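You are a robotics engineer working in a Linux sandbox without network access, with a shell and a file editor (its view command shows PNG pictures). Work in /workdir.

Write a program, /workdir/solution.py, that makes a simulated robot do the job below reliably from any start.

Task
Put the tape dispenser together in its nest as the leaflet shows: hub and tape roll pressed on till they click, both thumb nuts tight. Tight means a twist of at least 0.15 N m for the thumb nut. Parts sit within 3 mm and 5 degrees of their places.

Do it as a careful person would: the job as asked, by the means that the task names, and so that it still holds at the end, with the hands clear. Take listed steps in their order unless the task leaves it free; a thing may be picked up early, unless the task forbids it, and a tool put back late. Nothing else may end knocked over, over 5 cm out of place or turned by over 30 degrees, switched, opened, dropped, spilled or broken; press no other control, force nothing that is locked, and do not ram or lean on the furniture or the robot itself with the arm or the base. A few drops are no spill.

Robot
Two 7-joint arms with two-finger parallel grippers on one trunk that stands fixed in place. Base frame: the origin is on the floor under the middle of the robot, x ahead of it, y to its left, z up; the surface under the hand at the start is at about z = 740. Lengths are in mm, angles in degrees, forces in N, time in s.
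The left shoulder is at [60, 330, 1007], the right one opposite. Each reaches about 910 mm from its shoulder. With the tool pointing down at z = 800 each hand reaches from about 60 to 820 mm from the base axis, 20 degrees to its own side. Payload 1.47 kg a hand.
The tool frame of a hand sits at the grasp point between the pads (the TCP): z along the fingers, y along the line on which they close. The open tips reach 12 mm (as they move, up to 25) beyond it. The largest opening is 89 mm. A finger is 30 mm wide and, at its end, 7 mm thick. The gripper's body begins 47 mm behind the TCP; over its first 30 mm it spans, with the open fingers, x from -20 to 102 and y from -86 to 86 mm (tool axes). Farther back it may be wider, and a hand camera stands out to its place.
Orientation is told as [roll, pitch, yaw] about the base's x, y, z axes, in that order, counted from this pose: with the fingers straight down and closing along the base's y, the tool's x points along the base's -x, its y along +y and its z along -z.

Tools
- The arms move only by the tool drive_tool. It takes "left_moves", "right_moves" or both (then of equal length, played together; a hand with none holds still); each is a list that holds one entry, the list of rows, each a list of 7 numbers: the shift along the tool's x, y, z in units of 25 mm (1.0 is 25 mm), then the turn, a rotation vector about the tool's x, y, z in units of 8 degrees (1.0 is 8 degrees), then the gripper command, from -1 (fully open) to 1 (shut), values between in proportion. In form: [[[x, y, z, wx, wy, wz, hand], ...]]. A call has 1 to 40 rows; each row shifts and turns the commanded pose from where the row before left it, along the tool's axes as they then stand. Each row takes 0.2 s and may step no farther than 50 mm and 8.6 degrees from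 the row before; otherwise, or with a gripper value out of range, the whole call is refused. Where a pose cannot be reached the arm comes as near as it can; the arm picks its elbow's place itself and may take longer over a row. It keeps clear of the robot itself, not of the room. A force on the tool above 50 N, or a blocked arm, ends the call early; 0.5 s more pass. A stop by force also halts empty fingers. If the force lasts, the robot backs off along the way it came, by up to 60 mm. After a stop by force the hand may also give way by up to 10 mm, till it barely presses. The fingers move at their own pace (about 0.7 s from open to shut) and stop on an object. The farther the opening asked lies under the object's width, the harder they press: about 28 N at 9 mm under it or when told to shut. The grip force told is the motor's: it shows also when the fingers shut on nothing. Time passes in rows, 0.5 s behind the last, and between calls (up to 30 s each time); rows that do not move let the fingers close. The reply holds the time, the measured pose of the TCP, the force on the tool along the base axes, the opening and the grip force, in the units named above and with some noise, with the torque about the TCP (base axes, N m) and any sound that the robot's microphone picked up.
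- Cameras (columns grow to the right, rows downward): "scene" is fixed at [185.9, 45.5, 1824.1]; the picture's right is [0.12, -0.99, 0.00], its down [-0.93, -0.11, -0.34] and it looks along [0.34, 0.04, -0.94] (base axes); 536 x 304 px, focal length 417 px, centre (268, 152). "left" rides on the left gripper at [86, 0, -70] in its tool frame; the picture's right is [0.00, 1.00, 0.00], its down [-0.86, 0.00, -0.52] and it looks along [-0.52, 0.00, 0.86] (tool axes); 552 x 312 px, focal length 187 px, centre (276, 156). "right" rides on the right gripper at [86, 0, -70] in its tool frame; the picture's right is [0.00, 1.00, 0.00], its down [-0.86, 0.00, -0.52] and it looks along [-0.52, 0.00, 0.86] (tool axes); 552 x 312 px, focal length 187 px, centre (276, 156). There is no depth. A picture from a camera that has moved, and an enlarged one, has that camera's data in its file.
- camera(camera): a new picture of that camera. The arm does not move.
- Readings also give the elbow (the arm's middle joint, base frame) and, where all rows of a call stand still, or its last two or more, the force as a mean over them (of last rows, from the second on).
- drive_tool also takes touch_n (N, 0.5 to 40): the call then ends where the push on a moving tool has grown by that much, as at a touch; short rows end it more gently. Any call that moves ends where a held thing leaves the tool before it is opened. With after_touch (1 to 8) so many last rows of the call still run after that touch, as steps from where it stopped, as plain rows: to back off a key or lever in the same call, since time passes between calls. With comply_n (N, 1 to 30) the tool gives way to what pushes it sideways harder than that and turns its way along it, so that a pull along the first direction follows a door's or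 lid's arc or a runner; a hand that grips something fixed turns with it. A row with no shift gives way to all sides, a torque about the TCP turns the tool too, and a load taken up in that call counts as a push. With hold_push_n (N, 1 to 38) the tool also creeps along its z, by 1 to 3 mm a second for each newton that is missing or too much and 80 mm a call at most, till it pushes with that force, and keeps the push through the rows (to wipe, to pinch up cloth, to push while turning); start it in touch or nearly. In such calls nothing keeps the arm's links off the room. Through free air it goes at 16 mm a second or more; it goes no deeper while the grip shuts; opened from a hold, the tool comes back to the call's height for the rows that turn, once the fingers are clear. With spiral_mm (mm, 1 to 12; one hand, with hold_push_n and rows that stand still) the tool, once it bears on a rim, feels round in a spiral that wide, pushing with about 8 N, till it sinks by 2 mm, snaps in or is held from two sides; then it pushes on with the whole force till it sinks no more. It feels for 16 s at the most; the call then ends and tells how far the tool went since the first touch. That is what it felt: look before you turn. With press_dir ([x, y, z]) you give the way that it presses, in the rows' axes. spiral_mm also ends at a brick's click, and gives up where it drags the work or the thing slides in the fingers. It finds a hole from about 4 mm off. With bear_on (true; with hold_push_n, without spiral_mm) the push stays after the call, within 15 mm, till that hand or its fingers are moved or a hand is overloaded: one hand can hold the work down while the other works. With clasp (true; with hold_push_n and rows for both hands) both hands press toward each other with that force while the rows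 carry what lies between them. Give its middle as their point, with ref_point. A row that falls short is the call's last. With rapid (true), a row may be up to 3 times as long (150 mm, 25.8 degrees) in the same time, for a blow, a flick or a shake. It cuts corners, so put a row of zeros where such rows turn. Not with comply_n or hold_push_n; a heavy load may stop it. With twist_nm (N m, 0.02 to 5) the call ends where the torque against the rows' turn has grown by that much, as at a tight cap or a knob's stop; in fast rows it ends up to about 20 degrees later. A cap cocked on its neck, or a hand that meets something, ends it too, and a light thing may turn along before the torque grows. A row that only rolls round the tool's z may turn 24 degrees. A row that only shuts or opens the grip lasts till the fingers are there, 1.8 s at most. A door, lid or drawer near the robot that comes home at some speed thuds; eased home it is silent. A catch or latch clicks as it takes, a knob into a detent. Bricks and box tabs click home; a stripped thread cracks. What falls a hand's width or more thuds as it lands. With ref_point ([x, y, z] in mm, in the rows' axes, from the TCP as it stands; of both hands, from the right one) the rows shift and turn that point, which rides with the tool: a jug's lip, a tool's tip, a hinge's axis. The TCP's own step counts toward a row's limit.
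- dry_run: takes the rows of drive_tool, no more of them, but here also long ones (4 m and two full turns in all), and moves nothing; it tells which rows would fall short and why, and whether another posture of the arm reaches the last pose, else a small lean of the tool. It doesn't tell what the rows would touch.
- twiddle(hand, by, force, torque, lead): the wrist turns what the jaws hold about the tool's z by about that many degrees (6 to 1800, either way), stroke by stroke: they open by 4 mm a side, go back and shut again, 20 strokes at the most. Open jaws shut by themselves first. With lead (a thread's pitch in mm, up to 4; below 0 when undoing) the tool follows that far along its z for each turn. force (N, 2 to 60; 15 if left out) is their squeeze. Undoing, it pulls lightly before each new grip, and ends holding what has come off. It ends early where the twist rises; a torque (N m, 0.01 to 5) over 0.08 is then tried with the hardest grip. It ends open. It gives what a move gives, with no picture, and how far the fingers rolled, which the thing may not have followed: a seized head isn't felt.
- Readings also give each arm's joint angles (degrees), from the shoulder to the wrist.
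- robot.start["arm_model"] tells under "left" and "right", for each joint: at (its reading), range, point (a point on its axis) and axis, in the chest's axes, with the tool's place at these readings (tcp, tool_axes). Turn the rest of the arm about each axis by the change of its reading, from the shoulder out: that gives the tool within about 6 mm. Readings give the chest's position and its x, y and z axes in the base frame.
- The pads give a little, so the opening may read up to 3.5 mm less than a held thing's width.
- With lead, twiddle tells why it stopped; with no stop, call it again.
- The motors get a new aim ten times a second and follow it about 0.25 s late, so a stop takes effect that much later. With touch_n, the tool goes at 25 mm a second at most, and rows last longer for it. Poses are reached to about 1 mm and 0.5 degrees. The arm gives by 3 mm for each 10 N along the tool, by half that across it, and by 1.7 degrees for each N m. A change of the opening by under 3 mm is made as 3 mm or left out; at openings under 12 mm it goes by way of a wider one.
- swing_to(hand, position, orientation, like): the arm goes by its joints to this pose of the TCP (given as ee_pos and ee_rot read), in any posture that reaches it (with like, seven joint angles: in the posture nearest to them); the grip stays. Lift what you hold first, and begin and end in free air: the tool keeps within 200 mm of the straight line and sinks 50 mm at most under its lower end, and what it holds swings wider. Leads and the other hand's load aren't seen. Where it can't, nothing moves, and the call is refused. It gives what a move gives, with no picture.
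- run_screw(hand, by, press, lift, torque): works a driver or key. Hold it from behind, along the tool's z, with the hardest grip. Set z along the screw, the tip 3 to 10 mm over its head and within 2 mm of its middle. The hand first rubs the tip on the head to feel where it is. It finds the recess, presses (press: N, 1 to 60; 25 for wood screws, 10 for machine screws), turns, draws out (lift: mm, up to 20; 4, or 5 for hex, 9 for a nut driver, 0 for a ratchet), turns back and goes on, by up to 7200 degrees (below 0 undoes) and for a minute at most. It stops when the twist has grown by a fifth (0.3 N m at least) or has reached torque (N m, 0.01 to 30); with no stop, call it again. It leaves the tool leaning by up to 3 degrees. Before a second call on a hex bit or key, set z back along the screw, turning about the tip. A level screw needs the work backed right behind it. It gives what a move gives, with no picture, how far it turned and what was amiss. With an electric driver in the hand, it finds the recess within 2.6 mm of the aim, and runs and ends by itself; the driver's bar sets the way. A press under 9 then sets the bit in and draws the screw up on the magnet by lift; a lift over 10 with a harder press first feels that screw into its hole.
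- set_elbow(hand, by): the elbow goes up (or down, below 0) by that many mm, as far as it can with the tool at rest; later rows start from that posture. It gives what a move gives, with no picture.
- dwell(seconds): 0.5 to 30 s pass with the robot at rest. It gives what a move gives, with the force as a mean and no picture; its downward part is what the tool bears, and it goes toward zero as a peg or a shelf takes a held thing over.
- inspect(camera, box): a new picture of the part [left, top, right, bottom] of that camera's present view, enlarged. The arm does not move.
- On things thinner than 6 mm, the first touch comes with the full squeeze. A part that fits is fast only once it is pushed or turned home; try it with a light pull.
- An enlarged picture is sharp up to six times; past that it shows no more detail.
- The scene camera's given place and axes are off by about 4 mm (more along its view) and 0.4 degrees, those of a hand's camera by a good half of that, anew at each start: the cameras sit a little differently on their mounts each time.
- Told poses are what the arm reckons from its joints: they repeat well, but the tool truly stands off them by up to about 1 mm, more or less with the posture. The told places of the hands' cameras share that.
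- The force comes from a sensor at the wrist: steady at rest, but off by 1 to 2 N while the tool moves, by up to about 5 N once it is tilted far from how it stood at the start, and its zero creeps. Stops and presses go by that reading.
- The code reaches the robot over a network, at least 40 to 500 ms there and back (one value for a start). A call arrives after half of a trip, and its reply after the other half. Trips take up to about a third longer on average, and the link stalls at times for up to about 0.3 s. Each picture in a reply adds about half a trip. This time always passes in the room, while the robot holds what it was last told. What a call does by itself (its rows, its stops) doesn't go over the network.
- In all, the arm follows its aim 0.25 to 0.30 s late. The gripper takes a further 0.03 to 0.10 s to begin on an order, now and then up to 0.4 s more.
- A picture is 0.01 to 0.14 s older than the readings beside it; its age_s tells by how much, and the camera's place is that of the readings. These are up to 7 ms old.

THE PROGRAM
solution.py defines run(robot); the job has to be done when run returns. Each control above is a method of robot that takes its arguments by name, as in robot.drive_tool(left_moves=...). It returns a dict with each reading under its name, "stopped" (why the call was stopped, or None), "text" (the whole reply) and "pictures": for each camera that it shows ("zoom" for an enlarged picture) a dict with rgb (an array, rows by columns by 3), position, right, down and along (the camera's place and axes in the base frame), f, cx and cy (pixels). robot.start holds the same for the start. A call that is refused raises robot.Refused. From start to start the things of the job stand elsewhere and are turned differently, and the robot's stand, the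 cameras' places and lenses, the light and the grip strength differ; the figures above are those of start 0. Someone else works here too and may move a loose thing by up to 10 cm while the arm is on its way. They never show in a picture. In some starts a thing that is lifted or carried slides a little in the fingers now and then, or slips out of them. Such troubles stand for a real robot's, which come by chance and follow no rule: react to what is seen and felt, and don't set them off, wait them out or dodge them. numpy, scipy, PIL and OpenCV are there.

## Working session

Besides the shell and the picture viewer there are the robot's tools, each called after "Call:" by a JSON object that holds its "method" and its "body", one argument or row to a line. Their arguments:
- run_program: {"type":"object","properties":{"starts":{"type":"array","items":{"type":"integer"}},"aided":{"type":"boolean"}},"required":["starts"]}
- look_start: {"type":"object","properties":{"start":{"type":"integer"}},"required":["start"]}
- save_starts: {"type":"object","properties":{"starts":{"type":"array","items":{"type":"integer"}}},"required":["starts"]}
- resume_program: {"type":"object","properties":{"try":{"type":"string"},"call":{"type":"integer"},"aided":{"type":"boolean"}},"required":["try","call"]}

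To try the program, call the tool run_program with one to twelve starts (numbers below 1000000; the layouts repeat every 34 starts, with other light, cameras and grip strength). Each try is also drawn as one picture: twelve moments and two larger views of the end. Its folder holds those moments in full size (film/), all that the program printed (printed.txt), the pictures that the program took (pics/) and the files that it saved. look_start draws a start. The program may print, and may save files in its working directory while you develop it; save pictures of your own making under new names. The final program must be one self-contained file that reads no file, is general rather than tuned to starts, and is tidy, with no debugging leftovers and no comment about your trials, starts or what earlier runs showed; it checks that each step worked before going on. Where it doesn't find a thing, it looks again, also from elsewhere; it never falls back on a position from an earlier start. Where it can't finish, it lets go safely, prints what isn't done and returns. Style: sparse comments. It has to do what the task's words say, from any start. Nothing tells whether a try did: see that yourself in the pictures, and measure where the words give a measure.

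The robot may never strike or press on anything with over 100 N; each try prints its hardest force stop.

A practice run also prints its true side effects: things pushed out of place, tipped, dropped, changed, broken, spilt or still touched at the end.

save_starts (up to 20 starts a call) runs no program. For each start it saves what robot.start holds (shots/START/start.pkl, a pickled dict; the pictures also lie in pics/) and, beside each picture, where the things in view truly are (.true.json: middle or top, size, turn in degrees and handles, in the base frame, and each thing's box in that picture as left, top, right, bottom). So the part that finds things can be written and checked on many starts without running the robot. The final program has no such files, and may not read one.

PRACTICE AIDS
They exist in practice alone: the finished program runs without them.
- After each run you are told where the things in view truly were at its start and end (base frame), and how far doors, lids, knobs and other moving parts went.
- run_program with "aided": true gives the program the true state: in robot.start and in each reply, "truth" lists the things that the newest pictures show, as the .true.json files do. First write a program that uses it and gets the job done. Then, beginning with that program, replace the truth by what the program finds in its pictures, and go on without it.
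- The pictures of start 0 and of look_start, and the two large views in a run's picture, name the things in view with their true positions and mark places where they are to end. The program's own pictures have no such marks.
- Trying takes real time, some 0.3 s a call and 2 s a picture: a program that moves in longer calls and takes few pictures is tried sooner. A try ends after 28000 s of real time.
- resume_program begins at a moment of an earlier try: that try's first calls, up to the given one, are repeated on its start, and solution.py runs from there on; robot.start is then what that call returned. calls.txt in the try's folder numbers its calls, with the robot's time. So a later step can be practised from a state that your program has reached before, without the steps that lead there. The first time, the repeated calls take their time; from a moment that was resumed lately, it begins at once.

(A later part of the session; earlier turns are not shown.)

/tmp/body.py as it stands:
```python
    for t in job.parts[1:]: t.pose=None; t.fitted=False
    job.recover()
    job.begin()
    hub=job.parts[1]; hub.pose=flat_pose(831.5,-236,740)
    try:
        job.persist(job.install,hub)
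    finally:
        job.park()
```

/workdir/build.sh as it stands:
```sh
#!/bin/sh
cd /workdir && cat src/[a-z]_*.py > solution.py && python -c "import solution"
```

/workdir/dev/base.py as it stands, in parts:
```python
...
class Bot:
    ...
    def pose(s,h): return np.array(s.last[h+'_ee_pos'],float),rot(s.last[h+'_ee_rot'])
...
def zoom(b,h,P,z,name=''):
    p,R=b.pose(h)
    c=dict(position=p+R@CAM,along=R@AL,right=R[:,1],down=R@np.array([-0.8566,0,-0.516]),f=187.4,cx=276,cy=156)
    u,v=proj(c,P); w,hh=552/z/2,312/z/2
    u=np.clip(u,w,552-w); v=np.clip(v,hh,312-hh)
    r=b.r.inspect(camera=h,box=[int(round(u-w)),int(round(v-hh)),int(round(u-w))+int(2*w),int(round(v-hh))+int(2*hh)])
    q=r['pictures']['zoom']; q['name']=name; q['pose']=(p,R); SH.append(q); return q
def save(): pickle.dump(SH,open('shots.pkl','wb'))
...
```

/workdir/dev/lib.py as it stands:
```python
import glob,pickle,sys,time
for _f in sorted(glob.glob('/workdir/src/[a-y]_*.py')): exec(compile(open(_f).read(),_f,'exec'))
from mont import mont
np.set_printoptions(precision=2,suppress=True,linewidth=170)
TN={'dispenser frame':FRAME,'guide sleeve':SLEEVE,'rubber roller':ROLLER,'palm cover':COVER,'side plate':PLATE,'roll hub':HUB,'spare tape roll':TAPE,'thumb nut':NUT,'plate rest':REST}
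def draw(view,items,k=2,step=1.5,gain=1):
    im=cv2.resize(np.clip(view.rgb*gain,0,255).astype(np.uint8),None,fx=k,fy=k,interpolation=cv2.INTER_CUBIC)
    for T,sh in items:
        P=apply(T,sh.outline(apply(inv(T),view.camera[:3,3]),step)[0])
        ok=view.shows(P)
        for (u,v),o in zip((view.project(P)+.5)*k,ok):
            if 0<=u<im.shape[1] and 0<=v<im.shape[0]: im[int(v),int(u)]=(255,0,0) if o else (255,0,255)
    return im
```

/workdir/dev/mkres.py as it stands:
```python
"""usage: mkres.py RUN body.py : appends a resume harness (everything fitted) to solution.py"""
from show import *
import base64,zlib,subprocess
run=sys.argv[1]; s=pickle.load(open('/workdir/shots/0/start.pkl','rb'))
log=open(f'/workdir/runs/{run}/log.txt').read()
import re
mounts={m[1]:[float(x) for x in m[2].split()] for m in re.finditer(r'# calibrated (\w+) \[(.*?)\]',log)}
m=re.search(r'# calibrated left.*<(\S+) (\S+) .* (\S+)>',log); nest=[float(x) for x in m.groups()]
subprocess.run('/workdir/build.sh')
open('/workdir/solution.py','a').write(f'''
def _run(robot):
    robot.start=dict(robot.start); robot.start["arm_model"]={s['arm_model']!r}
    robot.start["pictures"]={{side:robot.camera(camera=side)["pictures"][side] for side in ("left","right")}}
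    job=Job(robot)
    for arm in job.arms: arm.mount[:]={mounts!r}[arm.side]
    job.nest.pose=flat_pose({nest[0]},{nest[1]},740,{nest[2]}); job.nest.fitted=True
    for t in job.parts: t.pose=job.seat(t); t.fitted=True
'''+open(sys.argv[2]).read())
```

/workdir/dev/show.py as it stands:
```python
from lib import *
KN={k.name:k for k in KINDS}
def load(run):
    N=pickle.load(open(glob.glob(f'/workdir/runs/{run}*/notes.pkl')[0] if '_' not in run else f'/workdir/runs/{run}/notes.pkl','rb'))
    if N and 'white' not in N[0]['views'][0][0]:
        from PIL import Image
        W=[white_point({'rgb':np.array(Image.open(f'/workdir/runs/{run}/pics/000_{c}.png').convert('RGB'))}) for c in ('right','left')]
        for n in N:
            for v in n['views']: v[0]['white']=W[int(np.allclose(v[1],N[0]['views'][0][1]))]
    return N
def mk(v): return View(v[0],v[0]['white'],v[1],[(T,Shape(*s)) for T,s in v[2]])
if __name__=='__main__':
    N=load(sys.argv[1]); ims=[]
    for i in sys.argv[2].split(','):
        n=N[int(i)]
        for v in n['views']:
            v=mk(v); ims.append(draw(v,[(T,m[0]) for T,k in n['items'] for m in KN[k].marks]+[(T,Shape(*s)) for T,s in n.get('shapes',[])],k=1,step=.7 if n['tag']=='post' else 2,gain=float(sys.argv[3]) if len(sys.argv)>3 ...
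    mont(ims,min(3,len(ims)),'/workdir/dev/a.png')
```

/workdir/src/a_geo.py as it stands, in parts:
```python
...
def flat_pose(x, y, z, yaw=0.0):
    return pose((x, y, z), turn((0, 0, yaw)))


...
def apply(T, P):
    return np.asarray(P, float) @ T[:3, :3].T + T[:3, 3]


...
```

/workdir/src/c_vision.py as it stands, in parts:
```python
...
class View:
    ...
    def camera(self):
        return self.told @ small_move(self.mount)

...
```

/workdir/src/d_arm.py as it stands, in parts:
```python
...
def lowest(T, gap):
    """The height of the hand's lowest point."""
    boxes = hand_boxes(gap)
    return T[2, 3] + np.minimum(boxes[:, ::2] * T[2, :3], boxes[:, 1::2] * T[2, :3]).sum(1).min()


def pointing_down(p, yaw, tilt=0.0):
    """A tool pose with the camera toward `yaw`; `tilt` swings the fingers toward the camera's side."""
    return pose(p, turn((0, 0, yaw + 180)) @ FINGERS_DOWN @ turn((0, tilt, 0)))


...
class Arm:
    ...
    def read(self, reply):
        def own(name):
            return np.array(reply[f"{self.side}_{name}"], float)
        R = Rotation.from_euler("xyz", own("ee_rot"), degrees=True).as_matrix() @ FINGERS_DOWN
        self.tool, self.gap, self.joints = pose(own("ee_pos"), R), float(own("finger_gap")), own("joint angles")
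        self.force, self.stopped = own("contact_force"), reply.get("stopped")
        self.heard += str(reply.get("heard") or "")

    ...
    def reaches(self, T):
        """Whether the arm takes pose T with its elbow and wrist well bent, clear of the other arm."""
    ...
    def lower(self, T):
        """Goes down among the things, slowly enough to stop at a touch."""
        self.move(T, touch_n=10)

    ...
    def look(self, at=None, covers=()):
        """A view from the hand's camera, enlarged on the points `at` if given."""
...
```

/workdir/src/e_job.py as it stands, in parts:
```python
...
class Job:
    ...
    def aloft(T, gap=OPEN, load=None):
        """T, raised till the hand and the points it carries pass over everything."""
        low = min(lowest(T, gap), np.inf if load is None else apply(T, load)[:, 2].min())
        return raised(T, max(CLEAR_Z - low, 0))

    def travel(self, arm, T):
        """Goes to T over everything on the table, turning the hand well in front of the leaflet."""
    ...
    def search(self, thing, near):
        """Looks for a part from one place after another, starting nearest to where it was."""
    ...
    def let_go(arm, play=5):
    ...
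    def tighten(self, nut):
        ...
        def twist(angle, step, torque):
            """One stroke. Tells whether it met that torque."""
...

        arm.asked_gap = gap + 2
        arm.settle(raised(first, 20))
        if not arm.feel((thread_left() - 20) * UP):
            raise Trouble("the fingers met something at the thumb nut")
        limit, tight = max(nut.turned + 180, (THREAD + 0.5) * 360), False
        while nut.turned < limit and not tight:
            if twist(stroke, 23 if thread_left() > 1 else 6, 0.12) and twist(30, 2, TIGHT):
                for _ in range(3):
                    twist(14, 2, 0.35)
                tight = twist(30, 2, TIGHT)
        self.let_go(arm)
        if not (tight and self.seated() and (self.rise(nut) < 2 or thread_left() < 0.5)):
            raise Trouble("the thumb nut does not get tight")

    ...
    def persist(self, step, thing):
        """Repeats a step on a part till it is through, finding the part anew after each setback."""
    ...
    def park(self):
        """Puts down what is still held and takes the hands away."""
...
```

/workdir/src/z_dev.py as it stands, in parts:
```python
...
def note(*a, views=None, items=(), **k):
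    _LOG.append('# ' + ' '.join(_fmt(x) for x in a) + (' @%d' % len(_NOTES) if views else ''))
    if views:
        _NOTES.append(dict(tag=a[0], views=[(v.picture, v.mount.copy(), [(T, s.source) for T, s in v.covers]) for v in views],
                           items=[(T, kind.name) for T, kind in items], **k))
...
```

```bash
cd /workdir && sed -i 's/^PRE, N, K = .*/PRE, N, K = 80, 6, 15/' dev/exp_twist.py && cp dev/exp_twist.py solution.py; cat src/b_parts.py
```

```text
# ---------------------------------------------------------------- the dispenser

TABLE_Z = 740.0
STUD_A, STUD_B, PIN, STOP_PIN = (-78, -33), (-43, 41), (-54, -45), (-26, 55)
STUD_TOP = 73
FRAME_OUTLINE = np.vstack([[(15.9, 43.2), (-26.25, 58.6), (-48.2, 49.9), (-77.4, 25.2), (-98.2, -5.5), (-88.5, -37.0),
                            (-84.75, -42.6), (-55.1, -52.1), (8.1, -45.2)], arc(46.1, -66, 58, 11)])
FRAME_WALL = [(-95.5, -8.2), (-85.3, 4.5), (-75.5, 22.75), (-56.3, 38.7),
              (-59.0, 41.0), (-77.3, 24.7), (-87.2, 7.1), (-98.4, -6.0)]
PLATE_OUTLINE = np.array([(-31.7, -9.8), (-19.9, -19.7), (-20.8, -40.9), (-16.0, -45.7), (-8.2, -45.7),
                          (3.8, -35.8), (9.7, -20.0), (10.8, -3.5), (16.0, 17.6), (31.9, 33.5),
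                          (30.9, 43.3), (24.3, 47.2), (16.4, 44.3), (-10.9, 21.0), (-21.1, 2.8)])
PLATE_HOLES = ((-12.0, -36.7), (23.0, 37.3))
COVER_AXIS, COVER_EYE = (0, -38), (-43, 3)
FRAME_IN_NEST = flat_pose(25.07, -4.91, 12)


def tube(z0, z1, outer, inner, at=(0, 0)):
    return z0, z1, circle(outer, at), circle(inner, at)


def face(z, *loops):
    return Shape((z - 0.1, z, *loops))


LIGHT, DARK, PLAIN = 1, -1, 0
UPRIGHT, ON_SIDE, ON_BACK, ON_HEAD = np.eye(3), turn((0, 90, 0)), turn((-90, 0, 0)), turn((0, 180, 0))
ARCHED, ON_END = (turn((90, 0, 0)) @ turn((0, 0, angle)) for angle in (7.7, 100))


class Kind:
    """A kind of thing. `body` is its bulk and `patch` what shows in its colour. `marks` are the outlines that
    fix its pose, each with what lies inside it: a colour, or LIGHT, DARK or PLAIN for a bare edge. It looks the
    same every `turns` degrees (0 if round), and `falls` are the ways it lies after a fall."""

    def __init__(self, name, colour, body, marks=None, patch=None, turns=0, falls=()):
        self.name, self.colour, self.body, self.turns = name, colour, body, turns
        self.rests = [UPRIGHT, *falls]
        self.patch = patch or body
        self.marks = marks or [(self.patch, colour)]
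        low, high = body.corners.min(0), body.corners.max(0)
        self.middle, self.height = (low + high) / 2, high[2]
        self.radius = np.linalg.norm(body.corners - self.middle, axis=1).max()
        self.flip = pose(self.height * UP, turn((0, 180, 0)))

    def lying(self, rest, at, yaw):
        """Its pose on the table, turned by `rest` and then by `yaw`, with its middle over `at`."""
        R = turn(yaw * UP) @ rest
        return pose((*(at - R @ self.middle)[:2], TABLE_Z - (self.body.corners @ R[2]).min()), R)

    def sunk(self, T):
        """How far it would reach below the table's top at pose T."""
        return TABLE_Z - apply(T, self.body.corners)[:, 2].min()

    def rest_at(self, T):
        return max(self.rests, key=lambda rest: rest[2] @ T[2, :3]) if toppled(T) else UPRIGHT

    def marks_at(self, T):
        return self.marks[:1] if toppled(T) else self.marks


BOARD = box(-99.9, 99.9, -79.9, 79.9)
RIM = [grown(FRAME_OUTLINE, by) + FRAME_IN_NEST[:2, 3] for by in (11.1, 0.7)]
NEST = Kind("nest", "wood", Shape((0, 12, BOARD), (12, 17, *RIM)), turns=360,
            marks=[(face(12, BOARD), "wood")], patch=face(12, BOARD, RIM[0]) + face(12, RIM[1]))
REST = Kind("plate rest", "wood", turns=180,
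            body=Shape((0, 4, box(-30, 30, -45, 45)), (4, 14, box(-30, 30, -26, -18)), (4, 14, box(-30, 30, 18, 26))))

FRAME_PLASTIC = Shape((5, 57, FRAME_WALL), (5, 41, circle(5, n=12)), (5, 20, circle(2.5, STOP_PIN, 8)))
FRAME_STEEL = Shape((5, 55, circle(2.5, PIN, 12)),
                    *[(5, z, circle(r, at, 12)) for at in (STUD_A, STUD_B) for z, r in ((57, 4), (STUD_TOP, 3))])
FRAME = Kind("frame", "orange", Shape((0, 5, FRAME_OUTLINE)) + FRAME_PLASTIC + FRAME_STEEL, turns=360,
             patch=Shape((0, 5, FRAME_OUTLINE)) + FRAME_PLASTIC)
NESTED_FRAME_MARKS = [(face(5, FRAME_OUTLINE) + FRAME_PLASTIC, LIGHT)]

HUB_STEPS = ((0, 2, 42.1), (2, 32, 37.3), (32, 35, 36.5), (35, 38, 35.7))
HUB = Kind("hub", "orange", Shape(*[tube(*step, 34) for step in HUB_STEPS], (0, 38, circle(10))),
           marks=[(Shape(*[(z0, z1, circle(r)) for z0, z1, r in HUB_STEPS]), "orange"), (face(38, circle(33.95)), DARK),
                  (face(37.8, circle(9.85)), LIGHT), (face(36.9, circle(5.15)), DARK)])
TAPE = Kind("tape roll", "yellow", Shape(tube(0, 48, 49.4, 38)), patch=face(48, circle(49.2), circle(40.7)),
            marks=[(face(48, circle(49.2)), PLAIN), (face(48, circle(40.7)), PLAIN)],
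            falls=[turn((0, 15, 0)), turn((0, 32, 0))])
SLEEVE = Kind("guide sleeve", "grey", Shape((0, 50, circle(6.5))), patch=face(50, circle(7)), falls=[ON_SIDE],
              marks=[(Shape((0.5, 49.5, circle(6.45))), PLAIN), (face(50, circle(6.15)), LIGHT),
                     (face(50, circle(3.93)), DARK)])
ROLLER = Kind("rubber roller", "grey", Shape((0, 50, circle(14))), falls=[ON_SIDE],
              marks=[(Shape((0.4, 49.7, circle(13.95))), PLAIN), (face(48.8, circle(4.32)), DARK)])
COVER_WALL = np.vstack([arc(56, 23.5, 130.7, 20, COVER_AXIS), arc(53.2, 130.7, 23.5, 20, COVER_AXIS)])
COVER = Kind("palm cover", "blue", Shape((0, 50, COVER_WALL), (0, 50, circle(7.35, COVER_EYE))), turns=360,
             falls=[ON_BACK, ARCHED])
RIB_MIDDLE, RIB_HEADING = (-3.0, 0.5), 64.7
RIB = apply(flat_pose(*RIB_MIDDLE, 0, RIB_HEADING), np.c_[box(-15, 15, -6, 6), np.zeros(4)])[:, :2]
PLATE = Kind("side plate", "blue", Shape((0, 4, PLATE_OUTLINE), (4, 13, RIB)), turns=360,
             marks=[(Shape((0.4, 3.8, PLATE_OUTLINE), (3.8, 12, RIB)), "blue"),
                    (Shape(*[(3.7, 3.8, circle(3.6, hole)) for hole in PLATE_HOLES]), PLAIN)])
NUT = Kind("thumb nut", "grey", Shape((0, 12, circle(11.5))), falls=[ON_SIDE],
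           marks=[(Shape((2.2, 11.4, circle(11.4))), PLAIN), (face(12, circle(3.2)), DARK)])
NUT_COLLAR = [(face(12, circle(8)), PLAIN)]  # shows only on a nut that lies upside down
PLATE_AT = np.subtract(STUD_A, PLATE_HOLES[0])
ASSEMBLED_MARKS = [(Shape((57.4, 60.8, PLATE_OUTLINE + PLATE_AT), (60.8, 69, RIB + PLATE_AT)), "blue"),
                   (face(55.7, circle(49.2)), PLAIN), (face(55.7, circle(40.7)), PLAIN)]
LEAFLET_WIDTH = 420
LEAFLET = np.array([(0.48 * z - 2, y, z) for z in steps(0, 270, 8)
                    for y in steps(-LEAFLET_WIDTH / 2 - 5, LEAFLET_WIDTH / 2 + 5, 8)])
KINDS = (NEST, REST, FRAME, HUB, TAPE, SLEEVE, ROLLER, COVER, PLATE, NUT)
```

Call:
{"method": "resume_program", "body": {
  "try": "042_start180",
  "call": 561,
  "aided": true
}}

```text
start 180: the program ran to its end; ended at 1052 s after 274 calls; force stops 1, the hardest at 67 N; side effects: td plate is still touched; td nut is still touched; picture: runs/047_start180/film.png
truly, at the start (base frame, mm): dispenser frame middle [416.0, 262.0, 776.0], turned -143.0 degrees; guide sleeve middle [556.0, 239.0, 765.0], turned 126.0 degrees; rubber roller middle [731.0, 214.0, 765.0], turned -168.0 degrees; palm cover middle [726.0, 89.0, 765.0], turned 161.0 degrees; side plate middle [364.0, -199.0, 746.0], turned 56.0 degrees; roll hub middle [495.0, -119.0, 759.0], turned 26.0 degrees; spare tape roll middle [584.0, -340.0, 764.0], turned 0.0 degrees; thumb nut middle [748.0, -318.0, 746.0], turned 178.0 degrees; thumb nut middle [598.0, -257.0, 746.0], turned -106.0 degrees
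truly, at the end (base frame, mm): dispenser frame middle [641.0, 22.0, 794.0], turned 30.0 degrees; guide sleeve middle [641.0, -34.0, 789.0], turned -120.0 degrees; rubber roller middle [614.0, -35.0, 789.0], turned -138.0 degrees; palm cover middle [646.0, 67.0, 788.0], turned 31.0 degrees; side plate middle [606.0, 3.0, 821.0], turned 30.0 degrees; roll hub middle [665.0, 33.0, 783.0], turned 160.0 degrees; spare tape roll middle [665.0, 33.0, 789.0], turned 150.0 degrees; thumb nut middle [607.0, 47.0, 824.0], turned -156.0 degrees; thumb nut middle [614.0, -35.0, 824.0], turned -8.0 degrees; plate rest middle [710.0, -130.0, 747.0], turned -90.0 degrees; dispenser leaflet middle [906.0, 19.0, 873.0], turned -90.0 degrees
grip 27.7 21.0
80.0 0.03
88:1 96:3 104:4 112:4 120:3 127:6 135:6 143:13 151:9 159:11 167:14 175:15 181:14 188:14 196:8 [-0.1, -0.3, -0.6]
203:17 209:22 212:19 215:18 216:13 217:17 221:20 225:14 227:18 228:16 229:18 232:23 234:26 236:9 238:11 [0.0, -0.4, -0.7]
239:21 241:23 247:0 254:11 261:10 270:6 278:9 285:8 293:20 300:8 309:9 316:8 324:10 326:27 326:18 [-1.4, -1.0, -0.6]
326:31 326:33 326:24 326:-3 326:32 326:25 326:14 326:3 326:38 326:25 326:17 326:21 326:36 326:28 326:23 [-2.9, -0.8, -0.6]
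326:32 326:31 326:25 326:21 326:45 326:38 327:30 327:32 328:56 331:71 331:65 330:59 331:75 336:118 341:96 [-12.5, -9.3, 7.0]
331:22 332:43 332:41 331:31 331:39 331:44 331:38 331:30 331:58 334:78 335:97 341:141 347:180 354:225 357:42 [-3.8, -4.2, 4.4]
undo 330:-8 323:-6 317:-2 313:-12 308:-12 301:-14 294:-10 286:-6 278:-7 270:-9 262:-2 255:-4 247:-5 239:-7 232:-8 246:-3 238:-6 231:-9 224:-8 217:-8 209:-9 202:-6 194:-7 186:-8 178:-8 170:-10 162:-9 154:-7 146:-9 138:-8
```

```bash
cd /workdir && grep -n -B2 -A1 -E "# (plan thumb|spot thumb)" runs/042_start180/log.txt | cut -c1-170 | tail -32; grep -hE "# (confirm|down)" runs/042_start180/log.txt | tail -9 | cut -c1-100;  for r in 173 174 175 176 178 179 181 184; do grep -A60 "# plan thumb" runs/042_start$r/log.txt | grep -E "# (confirm|down)" | cut -c1-28 | tr '\n' ' '; echo; done
```

```text
60:# spot thumb nut 0.72 <748.2 -317.4 740.0|0.0 0.0 0.0>
61-# survey [810.25 -195.00 740.00] [947.33 237.19 1010.00] @0
--
108-# spot hub 0.90 <495.3 -118.8 740.0|0.0 -0.0 -0.0>
109-# spot side plate 0.76 <360.6 -201.0 741.5|-2.5 -3.1 57.7>
110:# spot thumb nut 0.73 <599.3 -256.6 740.0|0.0 0.0 -0.0>
111-81 drive_tool right_moves=3 touch_n=10 -> t=125.1 [494.9,-118.0,820.5] [-0.1,0.0,-150.0] [-0.2,-0.2,-0.2] [0.02,-0.02,0.01] 38.1 [3.9,16.1,22.5,124.4,-9.1,41.1,2.5] |
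--
166-# sight tape roll <584.4 -340.1 740.1|0.0 0.0 -0.0> <-0.1 0.1 0.1|0.0 0.0 -0.0> [0.98 0.98] @10
167-# spot tape roll 0.93 <584.6 -340.0 740.0|0.0 0.0 -0.0>
168:# spot thumb nut 0.71 <598.6 -256.8 740.0|-0.0 -0.0 0.0>
169-123 drive_tool right_moves=3 touch_n=10 -> t=186.3 [584.5,-381.2,830.7] [-0.1,0.1,-180.0] [0.0,0.0,0.0] [0.0,0.01,0.0] 32.8 [-12.3,20.8,7.1,114.0,-3.4,45.3,-3.3] | 
--
380-271 inspect camera=right box=[154 84 395 220] -> t=None  | 
381-# confirm <-0.4 0.1 -0.1|0.1 -0.0 0.1> 0.78 @36
382:# plan thumb nut  2.67 right 0 0.00 41 <557.1 92.9 819.5|-0.0 -0.0 -0.0>
383-272 drive_tool right_moves=11 -> t=402.2 [541.3,-272.9,851.8] [-0.2,0.2,-164.8] [-0.9,0.3,-1.0] [-0.03,-0.14,0.03] 88.9 [-10.9,12.1,18.1,123.0,-4.9,45.5,-4.9] | 
--
387-276 camera camera=right -> t=None  | 
388-# sight thumb nut <599.2 -256.9 740.5|-0.0 -0.0 15.0> <0.6 -0.3 0.5|-0.0 -0.0 0.0> [0.83 0.83] @37
389:# spot thumb nut 0.69 <598.8 -257.2 740.0|0.0 -0.0 -0.0>
390-277 drive_tool right_moves=4 touch_n=10 -> t=407.8 [600.2,-256.6,794.0] [-0.2,0.2,-164.7] [-0.5,0.4,-0.3] [-0.07,-0.08,0.01] 40.5 [-8.5,28.6,17.5,110.4,-11.9,42.6,0.4
--
637-473 inspect camera=right box=[223 126 315 178] -> t=None  | 
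638-# confirm <-0.4 1.2 1.2|-0.0 -0.0 0.0> 0.76 @43
639:# plan thumb nut  2.54 right 0 0.00 41 <631.4 58.4 819.5|-0.0 -0.0 60.1>
640-474 drive_tool right_moves=12 -> t=669.0 [688.0,-317.9,852.2] [-0.1,0.1,179.9] [-0.4,0.4,-0.7] [-0.05,-0.07,0.0] 88.9 [8.1,37.4,-9.4,84.0,6.7,59.1,-2.7] | 
--
645-# sight thumb nut <748.0 -317.6 740.0|-0.0 -0.0 0.0> <-0.2 -0.2 0.0|-0.0 -0.0 0.0> [0.83 0.83] @44
646-# spot plate rest 0.80 <708.6 -126.5 740.0|-0.0 0.0 90.1>
647:# spot thumb nut 0.66 <747.8 -317.6 740.0|-0.0 -0.0 0.0>
648-479 drive_tool right_moves=4 touch_n=10 -> t=674.3 [748.0,-317.6,794.3] [0.0,0.1,179.9] [-0.4,0.6,-0.4] [-0.09,-0.08,0.0] 41.1 [5.5,55.9,-7.9,61.5,7.4,62.8,-2.3] | 
# confirm <-0.5 0.1 0.0|0.4 0.1 0.5> 0.80 @29
# down <-0.5 0.6 1.0|0.2 0.0 -0.0> [-1.40 -0.30 2.70]
# confirm <-0.4 0.1 -0.1|0.1 -0.0 0.1> 0.78 @36
# down <-0.5 -0.3 6.0|-0.0 0.0 0.0> [-0.70 0.20 1.40]
# confirm <0.7 0.3 6.3|-0.0 0.0 -0.0> 0.83 @41
# confirm <-0.4 1.2 1.2|-0.0 -0.0 0.0> 0.76 @43
# down <-0.1 0.1 6.5|-0.3 -0.0 0.1> [-0.50 0.20 1.30]
# confirm <-0.4 0.2 6.8|-0.0 -0.0 0.0> 0.82 @48
# confirm <-0.0 -0.2 1.3|-0.0 -0.0 0.0> 0.82 @50
# down <-0.4 -0.1 6.4|-0.3 0 # confirm <0.3 0.1 7.3|0.0 0 # down <0.3 0.2 6.2|-0.1 -0. # confirm <-0.0 0.7 6.9|-0.0 
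# down <0.4 0.1 10.4|-0.1 0. # confirm <-1.6 0.6 5.9|-0.0 # down <0.1 0.2 6.3|0.0 -0.1 # confirm <-0.4 0.4 6.6|-0.0 
# down <0.8 0.7 10.7|0.3 0.2 # confirm <-1.1 0.5 6.8|-0.0 # down <-0.1 0.6 6.1|-0.0 -0 # confirm <-0.9 -0.8 7.2|-0. 
# down <-0.4 0.5 6.4|0.0 -0. # confirm <-0.5 0.1 6.9|0.0  # down <0.1 -0.0 6.9|-0.2 -0 # confirm <-0.2 0.5 7.3|-0.0 
# down <0.6 0.5 12.0|0.0 -0. # down <0.6 -0.1 11.8|-0.3 0 # confirm <0.1 1.0 7.5|-0.0  # down <0.1 -0.5 6.7|-0.1 -0 # confirm <0.6 0.8 7.4|-0.0  
# down <0.3 -0.1 11.2|-0.1 0 # confirm <0.2 0.1 6.1|0.0 0 # down <-0.1 0.2 6.2|0.2 0.2 # confirm <0.2 0.4 6.8|-0.0  
# down <0.3 0.1 6.5|0.2 -0.0 # confirm <0.2 0.4 6.8|-0.0  # down <0.1 -0.4 11.6|-0.0 0 # confirm <1.1 0.4 7.1|-0.0  
# down <0.3 -0.1 6.1|-0.1 -0 # confirm <0.1 0.3 6.8|-0.0  # down <-0.2 0.5 6.4|-0.0 0. # confirm <-0.5 0.2 7.5|-0.0 
```

```bash
cd /workdir/dev && cat > body_swap.py <<'EOF'
    a, b = job.parts[-2:]
    for t, p in zip((b, a), ((599, -257), (748, -317.6))):
        t.pose, t.fitted = flat_pose(*p, 740, 0), False
    job.things[1].pose = flat_pose(708.6, -126.5, 740, 90)
    job.leaflet = apply(flat_pose(815, 20, 740, 0), LEAFLET)
    play = Arm.play
    st = {}
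    def play2(self, poses, **k):
        r = play(self, poses, **k)
        if 'twist_nm' in k:
            t = robot.camera(camera=self.side).get('truth') or []
            n = min((x for x in t if x['name'] == 'thumb nut'), key=lambda x: np.hypot(*(x['centre'][:2] - self.tool[:2, 3])))
            pl = [(x['centre'][2], x['tilt'], x['foot_top_z']) for x in t if x['name'] == 'side plate']
            note('TRUE', n['yaw'], (st.get('y', 0) - n['yaw'] + 90) % 360 - 90, n['centre'][2], n['foot_top_z'], pl); st['y'] = n['yaw']
        return r
    Arm.play = play2
    for t in (b, a):
        job.persist(job.install, t)
    job.park()
EOF
python mkres.py 042_start180 body_swap.py && cd .. && sed -i 's/for _ in range(3):\n                    twist/X/' solution.py && python - <<'EOF'
s=open('/workdir/solution.py').read()
s=s.replace("for _ in range(3):\n                    twist(14","for _ in range(8):\n                    twist(14")
open('/workdir/solution.py','w').write(s)
EOF
cat > dev/tw.py <<'EOF'
import re,glob,sys
for f in sorted(glob.glob('/workdir/runs/%s*/log.txt'%sys.argv[1])):
    L=open(f).read().splitlines(); cur=[]; tq=lim=''
    for i,l in enumerate(L):
        m=re.search(r'twist_nm=(\d\.\d+)',l)
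        if m: tq=re.findall(r'\[([^\]]*)\]',l)[3].split(',')[2]; lim=m.group(1)[2:]
        if l.startswith('# stroke'):
            s=l.split(); last=float(s[2])
            if last>1950: cur.append('%s:%.0f%s(%d)'%(lim,float(s[3]) if lim!='12' else last,'' if s[4]=='True' else '!',round(100*float(tq))))
        if l.startswith('# TRUE') and cur: cur[-1]+='=%.0f'%float(l.split()[3])
        if l.startswith(('# seated','# TROUBLE','# plan')) and cur:
            print(f.split('/')[-2],' '.join(cur), l[:40] if 'TROUBLE' in l else ''); cur=[]
EOF
```

```text
(no output)
```

Call:
{"method": "resume_program", "body": {
  "try": "042_start180",
  "call": 271,
  "aided": true
}}

```text
start 180: the program ran to its end; ended at 973 s after 456 calls; force stops 0; side effects: none; picture: runs/048_start180/film.png
truly, at the start (base frame, mm): dispenser frame middle [416.0, 262.0, 776.0], turned -143.0 degrees; guide sleeve middle [556.0, 239.0, 765.0], turned 126.0 degrees; rubber roller middle [731.0, 214.0, 765.0], turned -168.0 degrees; palm cover middle [726.0, 89.0, 765.0], turned 161.0 degrees; side plate middle [364.0, -199.0, 746.0], turned 56.0 degrees; roll hub middle [495.0, -119.0, 759.0], turned 26.0 degrees; spare tape roll middle [584.0, -340.0, 764.0], turned 0.0 degrees; thumb nut middle [748.0, -318.0, 746.0], turned 178.0 degrees; thumb nut middle [598.0, -257.0, 746.0], turned -106.0 degrees
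truly, at the end (base frame, mm): dispenser frame middle [593.0, 42.0, 788.0], turned -90.0 degrees; guide sleeve middle [546.0, 69.0, 783.0], turned 113.0 degrees; rubber roller middle [557.0, 94.0, 783.0], turned 103.0 degrees; side plate middle [594.0, 81.0, 815.0], turned -90.0 degrees; roll hub middle [590.0, 16.0, 777.0], turned 40.0 degrees; spare tape roll middle [590.0, 16.0, 784.0], turned 30.0 degrees; thumb nut middle [557.0, 94.0, 818.0], turned -161.0 degrees; thumb nut middle [631.0, 59.0, 819.0], turned -171.0 degrees
```

```bash
cd /workdir && python dev/tw.py 048; grep -E "# (TRUE|stroke|plan|confirm)" runs/048_start180/log.txt | sed -E 's/^# stroke ([0-9]+).*/\1/' | tr '\n' ' ' | sed -E 's/# TRUE \S+ \S+//g; s/\.00//g; s/# plan/\n&/g' | cut -c1-2600
```

```text
048_start180 12:1987(1)=143 12:2131(3)=125 12:2257!(-4)=4 18:4!(-3)=13 35:14(12)=13 35:13(19)=2 35:13(17)=2 35:13(13)=3 35:14(10)=4 35:14(15)=7 35:13(15)=1 35:3!(-1)=0 18:1!(-5) 
048_start180 12:1989(5)=33 12:2022!(-4)=30 18:30(7)=3 12:2054!(-4)=16 18:15!(0)=9 35:14(9)=14 35:14(10)=14 35:14(12)=4 35:14(11)=4 35:14(15)=14 35:14(15)=7 35:14(13)=4 35:14(11)=-1 18:0!(-2) 

# plan thumb nut  2.54 right 0 0 41 <631.2 57.8 819.5|0.0 0.0 60.0> # confirm <-0.5 -0.0 7.1|-0.0 -0.0 0.0> 0.82 @4  824 [818 830] [[816 1 [808 823]]] 143  824 [818 830] [[816 1 [808 823]]] 287  824 [818 830] [[816 1 [808 823]]] 431  823 [817 829] [[816 1 [808 823]]] 575  823 [817 829] [[816 1 [808 823]]] 719  822 [816 828] [[816 1 [808 823]]] 862  822 [816 828] [[816 1 [808 823]]] 1006  822 [816 828] [[816 1 [808 823]]] 1150  821 [815 827] [[816 1 [808 823]]] 1293  821 [815 827] [[816 1 [808 823]]] 1437  820 [814 826] [[816 1 [808 823]]] 1581  820 [814 826] [[816 1 [808 823]]] 1724  820 [814 826] [[816 0 [809 823]]] 1812  820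 [814 826] [[816 1 [808 823]]] 1842  819 [813 825] [[816 1 [808 823]]] 1987  819 [813 825] [[816 3 [807 825]]] 2130  819 [813 825] [[817 4 [808 825]]] 2257  819 [813 825] [[817 4 [808 825]]] 2260  819 [812 825] [[818 4 [808 827]]] 2274  818 [812 825] [[817 4 [808 827]]] 2288  818 [812 825] [[817 4 [808 827]]] 2301  818 [812 825] [[817 4 [808 826]]] 2314  818 [812 825] [[817 4 [808 826]]] 2328  818 [812 825] [[817 4 [808 826]]] 2342  818 [812 825] [[817 4 [808 826]]] 2355  818 [812 825] [[817 4 [808 826]]] 2359  818 [812 825] [[817 4 [808 826]]] 2359 # confirm <-0.7 0.3 1.0|-0.0 -0.0 0.0> 0.81 @6 
# plan thumb nut  2.67 right 0 0 41 <557.2 92.8 819.5|0.0 0.0 0.0> # confirm <-0.5 0.1 6.5|0.0 -0.0 -0.0> 0.85 @11  824 [818 830] [[817 4 [808 826]]] 59  824 [818 830] [[817 4 [808 825]]] 119  824 [818 830] [[817 4 [808 825]]] 180  824 [818 830] [[817 4 [808 826]]] 240  823 [817 829] [[817 4 [808 825]]] 300  823 [817 829] [[817 4 [808 825]]] 360  823 [817 829] [[817 4 [808 825]]] 420  823 [817 829] [[817 4 [808 825]]] 480  823 [817 829] [[817 4 [808 825]]] 540  823 [817 829] [[817 4 [808 825]]] 600  822 [816 828] [[817 4 [808 825]]] 660  822 [816 828] [[817 4 [808 825]]] 720  822 [816 828] [[817 4 [808 825]]] 780  822 [816 828] [[817 4 [808 825]]] 840  822 [816 828] [[817 4 [808 825]]] 900  822 [816 828] [[817 4 [808 825]]] 960  821 [815 827] [[817 4 [808 825]]] 1020  821 [815 827] [[817 4 [808 825]]] 1080  821 [815 827] [[817 4 [808 825]]] 1140  821 [815 827] [[817 4 [808 825]]] 1200  821 [815 827] [[816 4 [807 825]]] 1260  821 [815 827] [[817 4 [808 826]]] 1320  821 [815 827] [[816 4 [807 825]]] 1380  821 [815 827] [[816 3 [808 825]]] 1440  820 [814 826] [[816 3 [808 825]]] 1500  820 [814 826] [[816 2 [808 824]]] 1560  820 [814 826] [[816 3 [808 824]]] 1620  820 [814 826] [[816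 3 [808 824]]] 1680  819 [813 826] [[816 3 [807 824]]] 1740  819 [813 825] [[816 2 [807 824]]] 1800  819 [813 825] [[815 2 [807 824]]] 1839  819 [813 825] [[816 5 [806 826]]] 1869  819 [813 825] [[816 5 [805 826]]] 1929  819 [813 825] [[815 5 [805 826]]] 1989  819 [813 825] [[815 5 [805 826]]] 2021  819 [813 825] [[815 5 [805 826]]] 2051  819 [813 825] [[815 5 [805 826]]] 2053  819 [813 825] [[815 5 [805 826]]] 2069  819 [813 825] [[815 5 [805 826]]] 2082  819 [813 825] [[815 5 [805 826]]] 2096  819 [812 825] [[815 5 [805 826]]] 2110  819 [812 825] [[815 5 [805 826]]] 2123  818 [812 825] [[815 5 [805 826]]] 2137  818 [812 825] [[815 5 [805 826]]] 2150  818 [812 824] [[815 5 [805 826]]] 2164  818 [812 824] [[815 4 [805 826]]] 2177  818 [812 824] [[815 4 [805 826]]] 2178 # confirm <-1.2 0.6 1.3|-0.0 0.0 -0.0> 0.80 @13 
```

```bash
cd /workdir && cat > dev/exp_twist.py <<'EOF'
import numpy as np
PRE, N, K = 80, 4, 15
def run(robot):
    s=robot.start; side=min(("left","right"),key=lambda h:s[h+'_ee_pos'][2]); p=s[side+'_ee_pos']
    st={'last':None,'sum':0,'pl':None}
    def truth():
        t=robot.camera(camera=side).get("truth") or []
        nut=min((x for x in t if x['name']=='thumb nut'),key=lambda x:np.hypot(x['centre'][0]-p[0],x['centre'][1]-p[1]))
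        if st['last'] is not None: st['sum']+=(st['last']-nut['yaw']+180)%360-180
        st['last']=nut['yaw']
        pl=[(x['tilt'],int(x['centre'][2])-800,*[int(z)-800 for z in x['foot_top_z']]) for x in t if x['name']=='side plate']
        e='' if pl==st['pl'] else str(pl[0]).replace(' ','') if pl else ''
        st['pl']=pl
        return e+'%d'%st['sum']
    def go(angles,g,dz=0,**k):
        return robot.drive_tool(**{side+'_moves':[[[0,0,dz*a/360/25,0,0,a/8,g] for a in angles]]},**k)
    OP=1-2*27/89; y0=s[side+'_ee_rot'][2]
    def back(r):
        go([0],OP); a=r[side+'_ee_rot'][2]-y0; a=(a+180)%360-180
        go([a/8]*8,OP); return go([0],1)
    r=go([0],1); print(truth(),'grip',r[side+'_grip_force'],st['last'])
    print([x for x in robot.camera(camera=side)['truth'] if x['name']=='side plate'])
    if PRE: r=go([PRE/10]*10,1,1); print(truth(),r[side+'_wrist_torque'][2]); back(r)
    for j in range(N):
        o=[]
        for i in range(K):
            r=go([2]*4,1,0); o.append('%s:%d'%(truth(),round(100*r[side+'_wrist_torque'][2])))
        print(' '.join(o), r[side+'_contact_force']); back(r)
    go([0],OP); print(truth())
EOF
cp dev/exp_twist.py solution.py; python - <<'EOF'
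import json,glob
seen={}
for f in glob.glob('/workdir/shots/0/pics/*.true.json')+glob.glob('/workdir/shots/0/*.true.json'):
    d=json.load(open(f)); d=d if isinstance(d,list) else d.get('things',d)
    for x in d: seen[x['name']]=x
for v in seen.values(): print({k:v[k] for k in v if k not in('box',)})
EOF
```

```text
{'name': 'dispenser frame', 'centre': [442.0, 372.0, 776.0], 'size': [144.0, 110.0, 73.0], 'yaw': 23.0, 'tilt': 0, 'foot_top_z': [740.0, 813.0]}
{'name': 'guide sleeve', 'centre': [660.0, 329.0, 765.0], 'size': [13.0, 13.0, 50.0], 'yaw': 39.0, 'tilt': 0, 'foot_top_z': [740.0, 790.0]}
{'name': 'rubber roller', 'centre': [737.0, 173.0, 765.0], 'size': [28.0, 28.0, 50.0], 'yaw': -19.0, 'tilt': 0, 'foot_top_z': [740.0, 790.0]}
{'name': 'palm cover', 'centre': [714.0, -111.0, 765.0], 'size': [102.0, 35.0, 50.0], 'yaw': -177.0, 'tilt': 0, 'foot_top_z': [740.0, 790.0]}
{'name': 'side plate', 'centre': [755.0, -233.0, 746.0], 'size': [64.0, 91.0, 13.0], 'yaw': 87.0, 'tilt': 0, 'foot_top_z': [740.0, 753.0]}
{'name': 'roll hub', 'centre': [448.0, 120.0, 759.0], 'size': [84.0, 84.0, 38.0], 'yaw': 40.0, 'tilt': 0, 'foot_top_z': [740.0, 778.0]}
{'name': 'spare tape roll', 'centre': [507.0, -72.0, 764.0], 'size': [99.0, 99.0, 48.0], 'yaw': -115.0, 'tilt': 0, 'foot_top_z': [740.0, 788.0]}
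{'name': 'thumb nut', 'centre': [607.0, -63.0, 746.0], 'size': [23.0, 23.0, 12.0], 'yaw': 28.0, 'tilt': 0, 'foot_top_z': [740.0, 752.0]}
```

Call:
{"method": "resume_program", "body": {
  "try": "042_start180",
  "call": 561,
  "aided": true
}}

```text
start 180: the program ran to its end; ended at 931 s after 142 calls; force stops 0; side effects: none; picture: runs/049_start180/film.png
truly, at the start (base frame, mm): dispenser frame middle [416.0, 262.0, 776.0], turned -143.0 degrees; guide sleeve middle [556.0, 239.0, 765.0], turned 126.0 degrees; rubber roller middle [731.0, 214.0, 765.0], turned -168.0 degrees; palm cover middle [726.0, 89.0, 765.0], turned 161.0 degrees; side plate middle [364.0, -199.0, 746.0], turned 56.0 degrees; roll hub middle [495.0, -119.0, 759.0], turned 26.0 degrees; spare tape roll middle [584.0, -340.0, 764.0], turned 0.0 degrees; thumb nut middle [748.0, -318.0, 746.0], turned 178.0 degrees; thumb nut middle [598.0, -257.0, 746.0], turned -106.0 degrees
truly, at the end (base frame, mm): dispenser frame middle [594.0, 41.0, 788.0], turned -90.0 degrees; guide sleeve middle [546.0, 69.0, 783.0], turned 113.0 degrees; rubber roller middle [558.0, 94.0, 783.0], turned 100.0 degrees; palm cover middle [626.0, 15.0, 783.0], turned -93.0 degrees; side plate middle [594.0, 81.0, 815.0], turned -90.0 degrees; roll hub middle [590.0, 15.0, 777.0], turned 40.0 degrees; spare tape roll middle [590.0, 15.0, 784.0], turned 30.0 degrees; thumb nut middle [632.0, 58.0, 819.0], turned 102.0 degrees; thumb nut middle [558.0, 93.0, 818.0], turned -132.0 degrees; plate rest middle [710.0, -130.0, 747.0], turned -90.0 degrees; dispenser leaflet middle [906.0, 19.0, 873.0], turned -90.0 degrees
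(2,16,8,24)0 grip 27.7 21.0
[{'name': 'side plate', 'centre': [594.0, 81.0, 816.0], 'size': [64.0, 91.0, 13.0], 'yaw': -90.0, 'tilt': 2, 'foot_top_z': [808.0, 824.0]}]
(2,15,7,23)80 0.03
87:0 (2,15,7,24)95:3 103:4 111:4 119:5 (2,16,7,24)127:8 135:7 (3,16,7,24)143:10 151:12 (3,16,7,25)159:12 167:13 (3,16,6,25)174:18 180:11 (3,16,7,24)188:-2 (3,15,6,24)196:1 [-3.8, -1.2, 0.7]
(4,15,5,25)203:17 208:22 211:20 212:15 213:11 215:20 219:19 (4,15,5,26)222:18 225:18 226:15 227:18 230:25 (5,15,5,26)233:22 234:20 235:14 [-0.2, -0.2, -0.4]
236:20 238:23 240:21 241:17 241:17 243:23 245:24 247:21 247:16 248:24 250:25 251:23 252:17 252:19 254:27 [0.5, -2.3, -0.1]
254:24 255:18 255:20 257:26 (4,15,6,25)260:10 266:9 (4,15,5,25)271:3 (4,15,5,26)272:0 (5,15,5,26)272:16 274:28 275:25 275:18 275:22 277:29 279:31 [0.6, -1.8, -0.4]
279
```

```bash
cd /workdir && ls runs/049_start180/pics | tail -3; ls runs/042_start180/pics | tail -30 | tr '\n' ' '; cat dev/show.py | head -50; head -3 runs/049_start180/calls.txt | cut -c1-200; tail -2 runs/049_start180/calls.txt | cut -c1-200
```

```text
757_right.png
762_right.json
762_right.png
525_zoom.json 525_zoom.png 527_zoom.json 527_zoom.png 528_right.json 528_right.png 538_zoom.json 538_zoom.png 540_zoom.json 540_zoom.png 541_zoom.json 541_zoom.png 550_zoom.json 550_zoom.png 644_zoom.json 644_zoom.png 646_zoom.json 646_zoom.png 648_zoom.json 648_zoom.png 649_zoom.json 649_zoom.png 651_zoom.json 651_zoom.png 652_zoom.json 652_zoom.png 665_zoom.json 665_zoom.png 666_zoom.json 666_zoom.png from lib import *
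KN={k.name:k for k in KINDS}
def load(run):
    N=pickle.load(open(glob.glob(f'/workdir/runs/{run}*/notes.pkl')[0] if '_' not in run else f'/workdir/runs/{run}/notes.pkl','rb'))
    if N and 'white' not in N[0]['views'][0][0]:
        from PIL import Image
        W=[white_point({'rgb':np.array(Image.open(f'/workdir/runs/{run}/pics/000_{c}.png').convert('RGB'))}) for c in ('right','left')]
        for n in N:
            for v in n['views']: v[0]['white']=W[int(np.allclose(v[1],N[0]['views'][0][1]))]
    return N
def mk(v): return View(v[0],v[0]['white'],v[1],[(T,Shape(*s)) for T,s in v[2]])
if __name__=='__main__':
    N=load(sys.argv[1]); ims=[]
    for i in sys.argv[2].split(','):
        n=N[int(i)]
        for v in n['views']:
            v=mk(v); ims.append(draw(v,[(T,m[0]) for T,k in n['items'] for m in KN[k].marks]+[(T,Shape(*s)) for T,s in n.get('shapes',[])],k=1,step=.7 if n['tag']=='post' else 2,gain=float(sys.argv[3]) if len(sys.argv)>3 else 1))
    mont(ims,min(3,len(ims)),'/workdir/dev/a.png')
1 2.2 s drive_tool
2 3.9 s drive_tool
3 7.6 s swing_to
702 930.6 s drive_tool
703 930.7 s camera
```

```bash
cd /workdir/dev && cat > body_side.py <<'EOF'
    job.leaflet = apply(flat_pose(815, 20, 740, 0), LEAFLET)
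    for arm in job.arms: job.let_go(arm)
    from PIL import Image
    ims = []
    for arm, target, h, d, spots in ((job.arms[1], (557, 93, 812), -25, 165, [(557, 93, 810)]),
                                     (job.arms[0], (600, 75, 812), 245, 190, [(557, 93, 810), (628, 60, 810)]),
                                     (job.arms[0], (631, 58, 812), 190, 170, [(631, 58, 810)])):
        eye = np.array(target) - d * np.array([np.cos(np.radians(h)), np.sin(np.radians(h)), 0])
        T = pointing_down(eye, h + 180, -38) @ pose(-arm.eye[:3, 3])
        print(arm.reaches(T), lowest(T, OPEN))
        try:
            job.travel(arm, job.aloft(T)); arm.lower(T)
            for s in spots:
                ims.append(arm.look(np.array([s], float)).picture['rgb'])
        except Trouble as t: print(t)
    Image.fromarray(np.vstack([np.hstack(ims[i:i + 2]) for i in range(0, len(ims) - 1, 2)])).save('side.png')
EOF
python mkres.py 042_start180 body_side.py
```

```text
(no output)
```

Call:
{"method": "resume_program", "body": {
  "try": "049_start180",
  "call": 702,
  "aided": true
}}

```text
start 180: the program ran to its end; ended at 962 s after 14 calls; force stops 0; side effects: none; picture: runs/050_start180/film.png
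truly, at the start (base frame, mm): dispenser frame middle [416.0, 262.0, 776.0], turned -143.0 degrees; guide sleeve middle [556.0, 239.0, 765.0], turned 126.0 degrees; rubber roller middle [731.0, 214.0, 765.0], turned -168.0 degrees; palm cover middle [726.0, 89.0, 765.0], turned 161.0 degrees; side plate middle [364.0, -199.0, 746.0], turned 56.0 degrees; roll hub middle [495.0, -119.0, 759.0], turned 26.0 degrees; spare tape roll middle [584.0, -340.0, 764.0], turned 0.0 degrees; thumb nut middle [748.0, -318.0, 746.0], turned 178.0 degrees; thumb nut middle [598.0, -257.0, 746.0], turned -106.0 degrees
truly, at the end (base frame, mm): dispenser frame middle [594.0, 41.0, 788.0], turned -90.0 degrees; palm cover middle [626.0, 15.0, 783.0], turned -93.0 degrees; side plate middle [594.0, 81.0, 815.0], turned -90.0 degrees; roll hub middle [590.0, 15.0, 777.0], turned 40.0 degrees; spare tape roll middle [590.0, 15.0, 784.0], turned 30.0 degrees; thumb nut middle [632.0, 58.0, 819.0], turned 102.0 degrees; dispenser leaflet middle [906.0, 19.0, 873.0], turned -90.0 degrees; plate rest middle [710.0, -130.0, 747.0], turned -90.0 degrees
True 790.1218329210499
True 791.080002576376
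False 791.080002576376
the left arm fell short
```

Call:
{"method": "resume_program", "body": {
  "try": "042_start180",
  "call": 271,
  "aided": true
}}

```text
start 180: the program ran to its end; ended at 434 s after 14 calls; force stops 0; side effects: none; picture: runs/051_start180/film.png
truly, at the start (base frame, mm): dispenser frame middle [416.0, 262.0, 776.0], turned -143.0 degrees; guide sleeve middle [556.0, 239.0, 765.0], turned 126.0 degrees; rubber roller middle [731.0, 214.0, 765.0], turned -168.0 degrees; palm cover middle [726.0, 89.0, 765.0], turned 161.0 degrees; side plate middle [364.0, -199.0, 746.0], turned 56.0 degrees; roll hub middle [495.0, -119.0, 759.0], turned 26.0 degrees; spare tape roll middle [584.0, -340.0, 764.0], turned 0.0 degrees; thumb nut middle [748.0, -318.0, 746.0], turned 178.0 degrees; thumb nut middle [598.0, -257.0, 746.0], turned -106.0 degrees
truly, at the end (base frame, mm): dispenser frame middle [593.0, 42.0, 788.0], turned -90.0 degrees; palm cover middle [628.0, 15.0, 783.0], turned -89.0 degrees; side plate middle [594.0, 82.0, 816.0], turned -90.0 degrees; roll hub middle [590.0, 16.0, 777.0], turned 40.0 degrees; spare tape roll middle [590.0, 16.0, 784.0], turned 30.0 degrees; thumb nut middle [598.0, -257.0, 746.0], turned -106.0 degrees; dispenser leaflet middle [906.0, 19.0, 873.0], turned -90.0 degrees; plate rest middle [710.0, -130.0, 747.0], turned -90.0 degrees
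True 790.2355924546309
True 791.0797275092907
False 791.0797275092907
the left arm fell short
```

```bash
cd /workdir && python - <<'EOF'
import glob,numpy as np
from PIL import Image
cols=[]
for r in ('051','050'):
    fs=sorted(glob.glob(f'runs/{r}_start180/pics/*zoom.png'))
    cols.append(np.vstack([np.array(Image.open(f).convert('RGB').resize((828,468),Image.LANCZOS)) for f in fs]))
a=np.hstack(cols)/255.
Image.fromarray((a**0.7*255).astype('uint8')).save('dev/a.png')
EOF
```

```text
Traceback (most recent call last):
  File "<stdin>", line 7, in <module>
ValueError: all the input array dimensions except for the concatenation axis must match exactly, but along dimension 0, the array at index 0 has size 1872 and the array at index 1 has size 1404
```

View /workdir/dev/a.png

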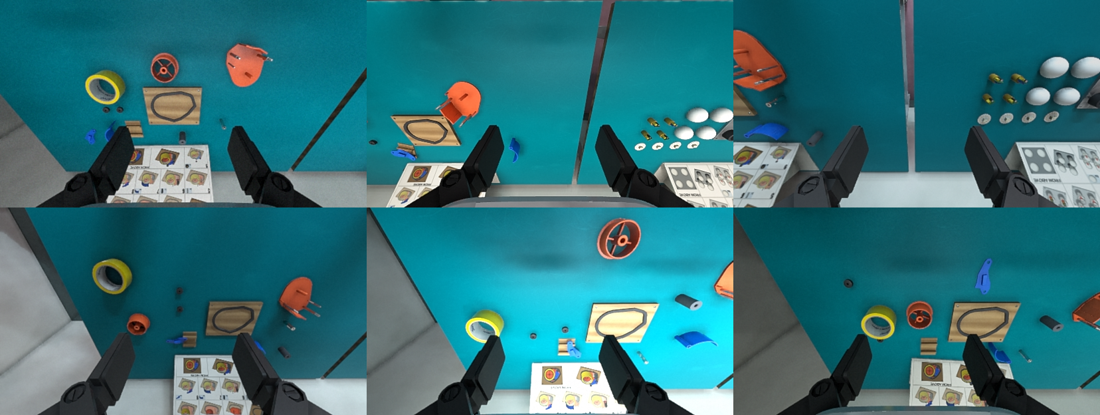

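```bash
cd /workdir && python - <<'EOF'
import glob,numpy as np
from PIL import Image
cols=[]
for r in ('051','050'):
    fs=sorted(glob.glob(f'runs/{r}_start180/pics/*zoom.png'))[-3:]
    cols.append(np.vstack([np.array(Image.open(f).convert('RGB').rotate(180).resize((828,468),Image.LANCZOS)) for f in fs]))
a=np.hstack(cols)/255.
Image.fromarray((a**0.7*255).astype('uint8')).save('dev/a.png')
EOF
```

```text
(no output)
```

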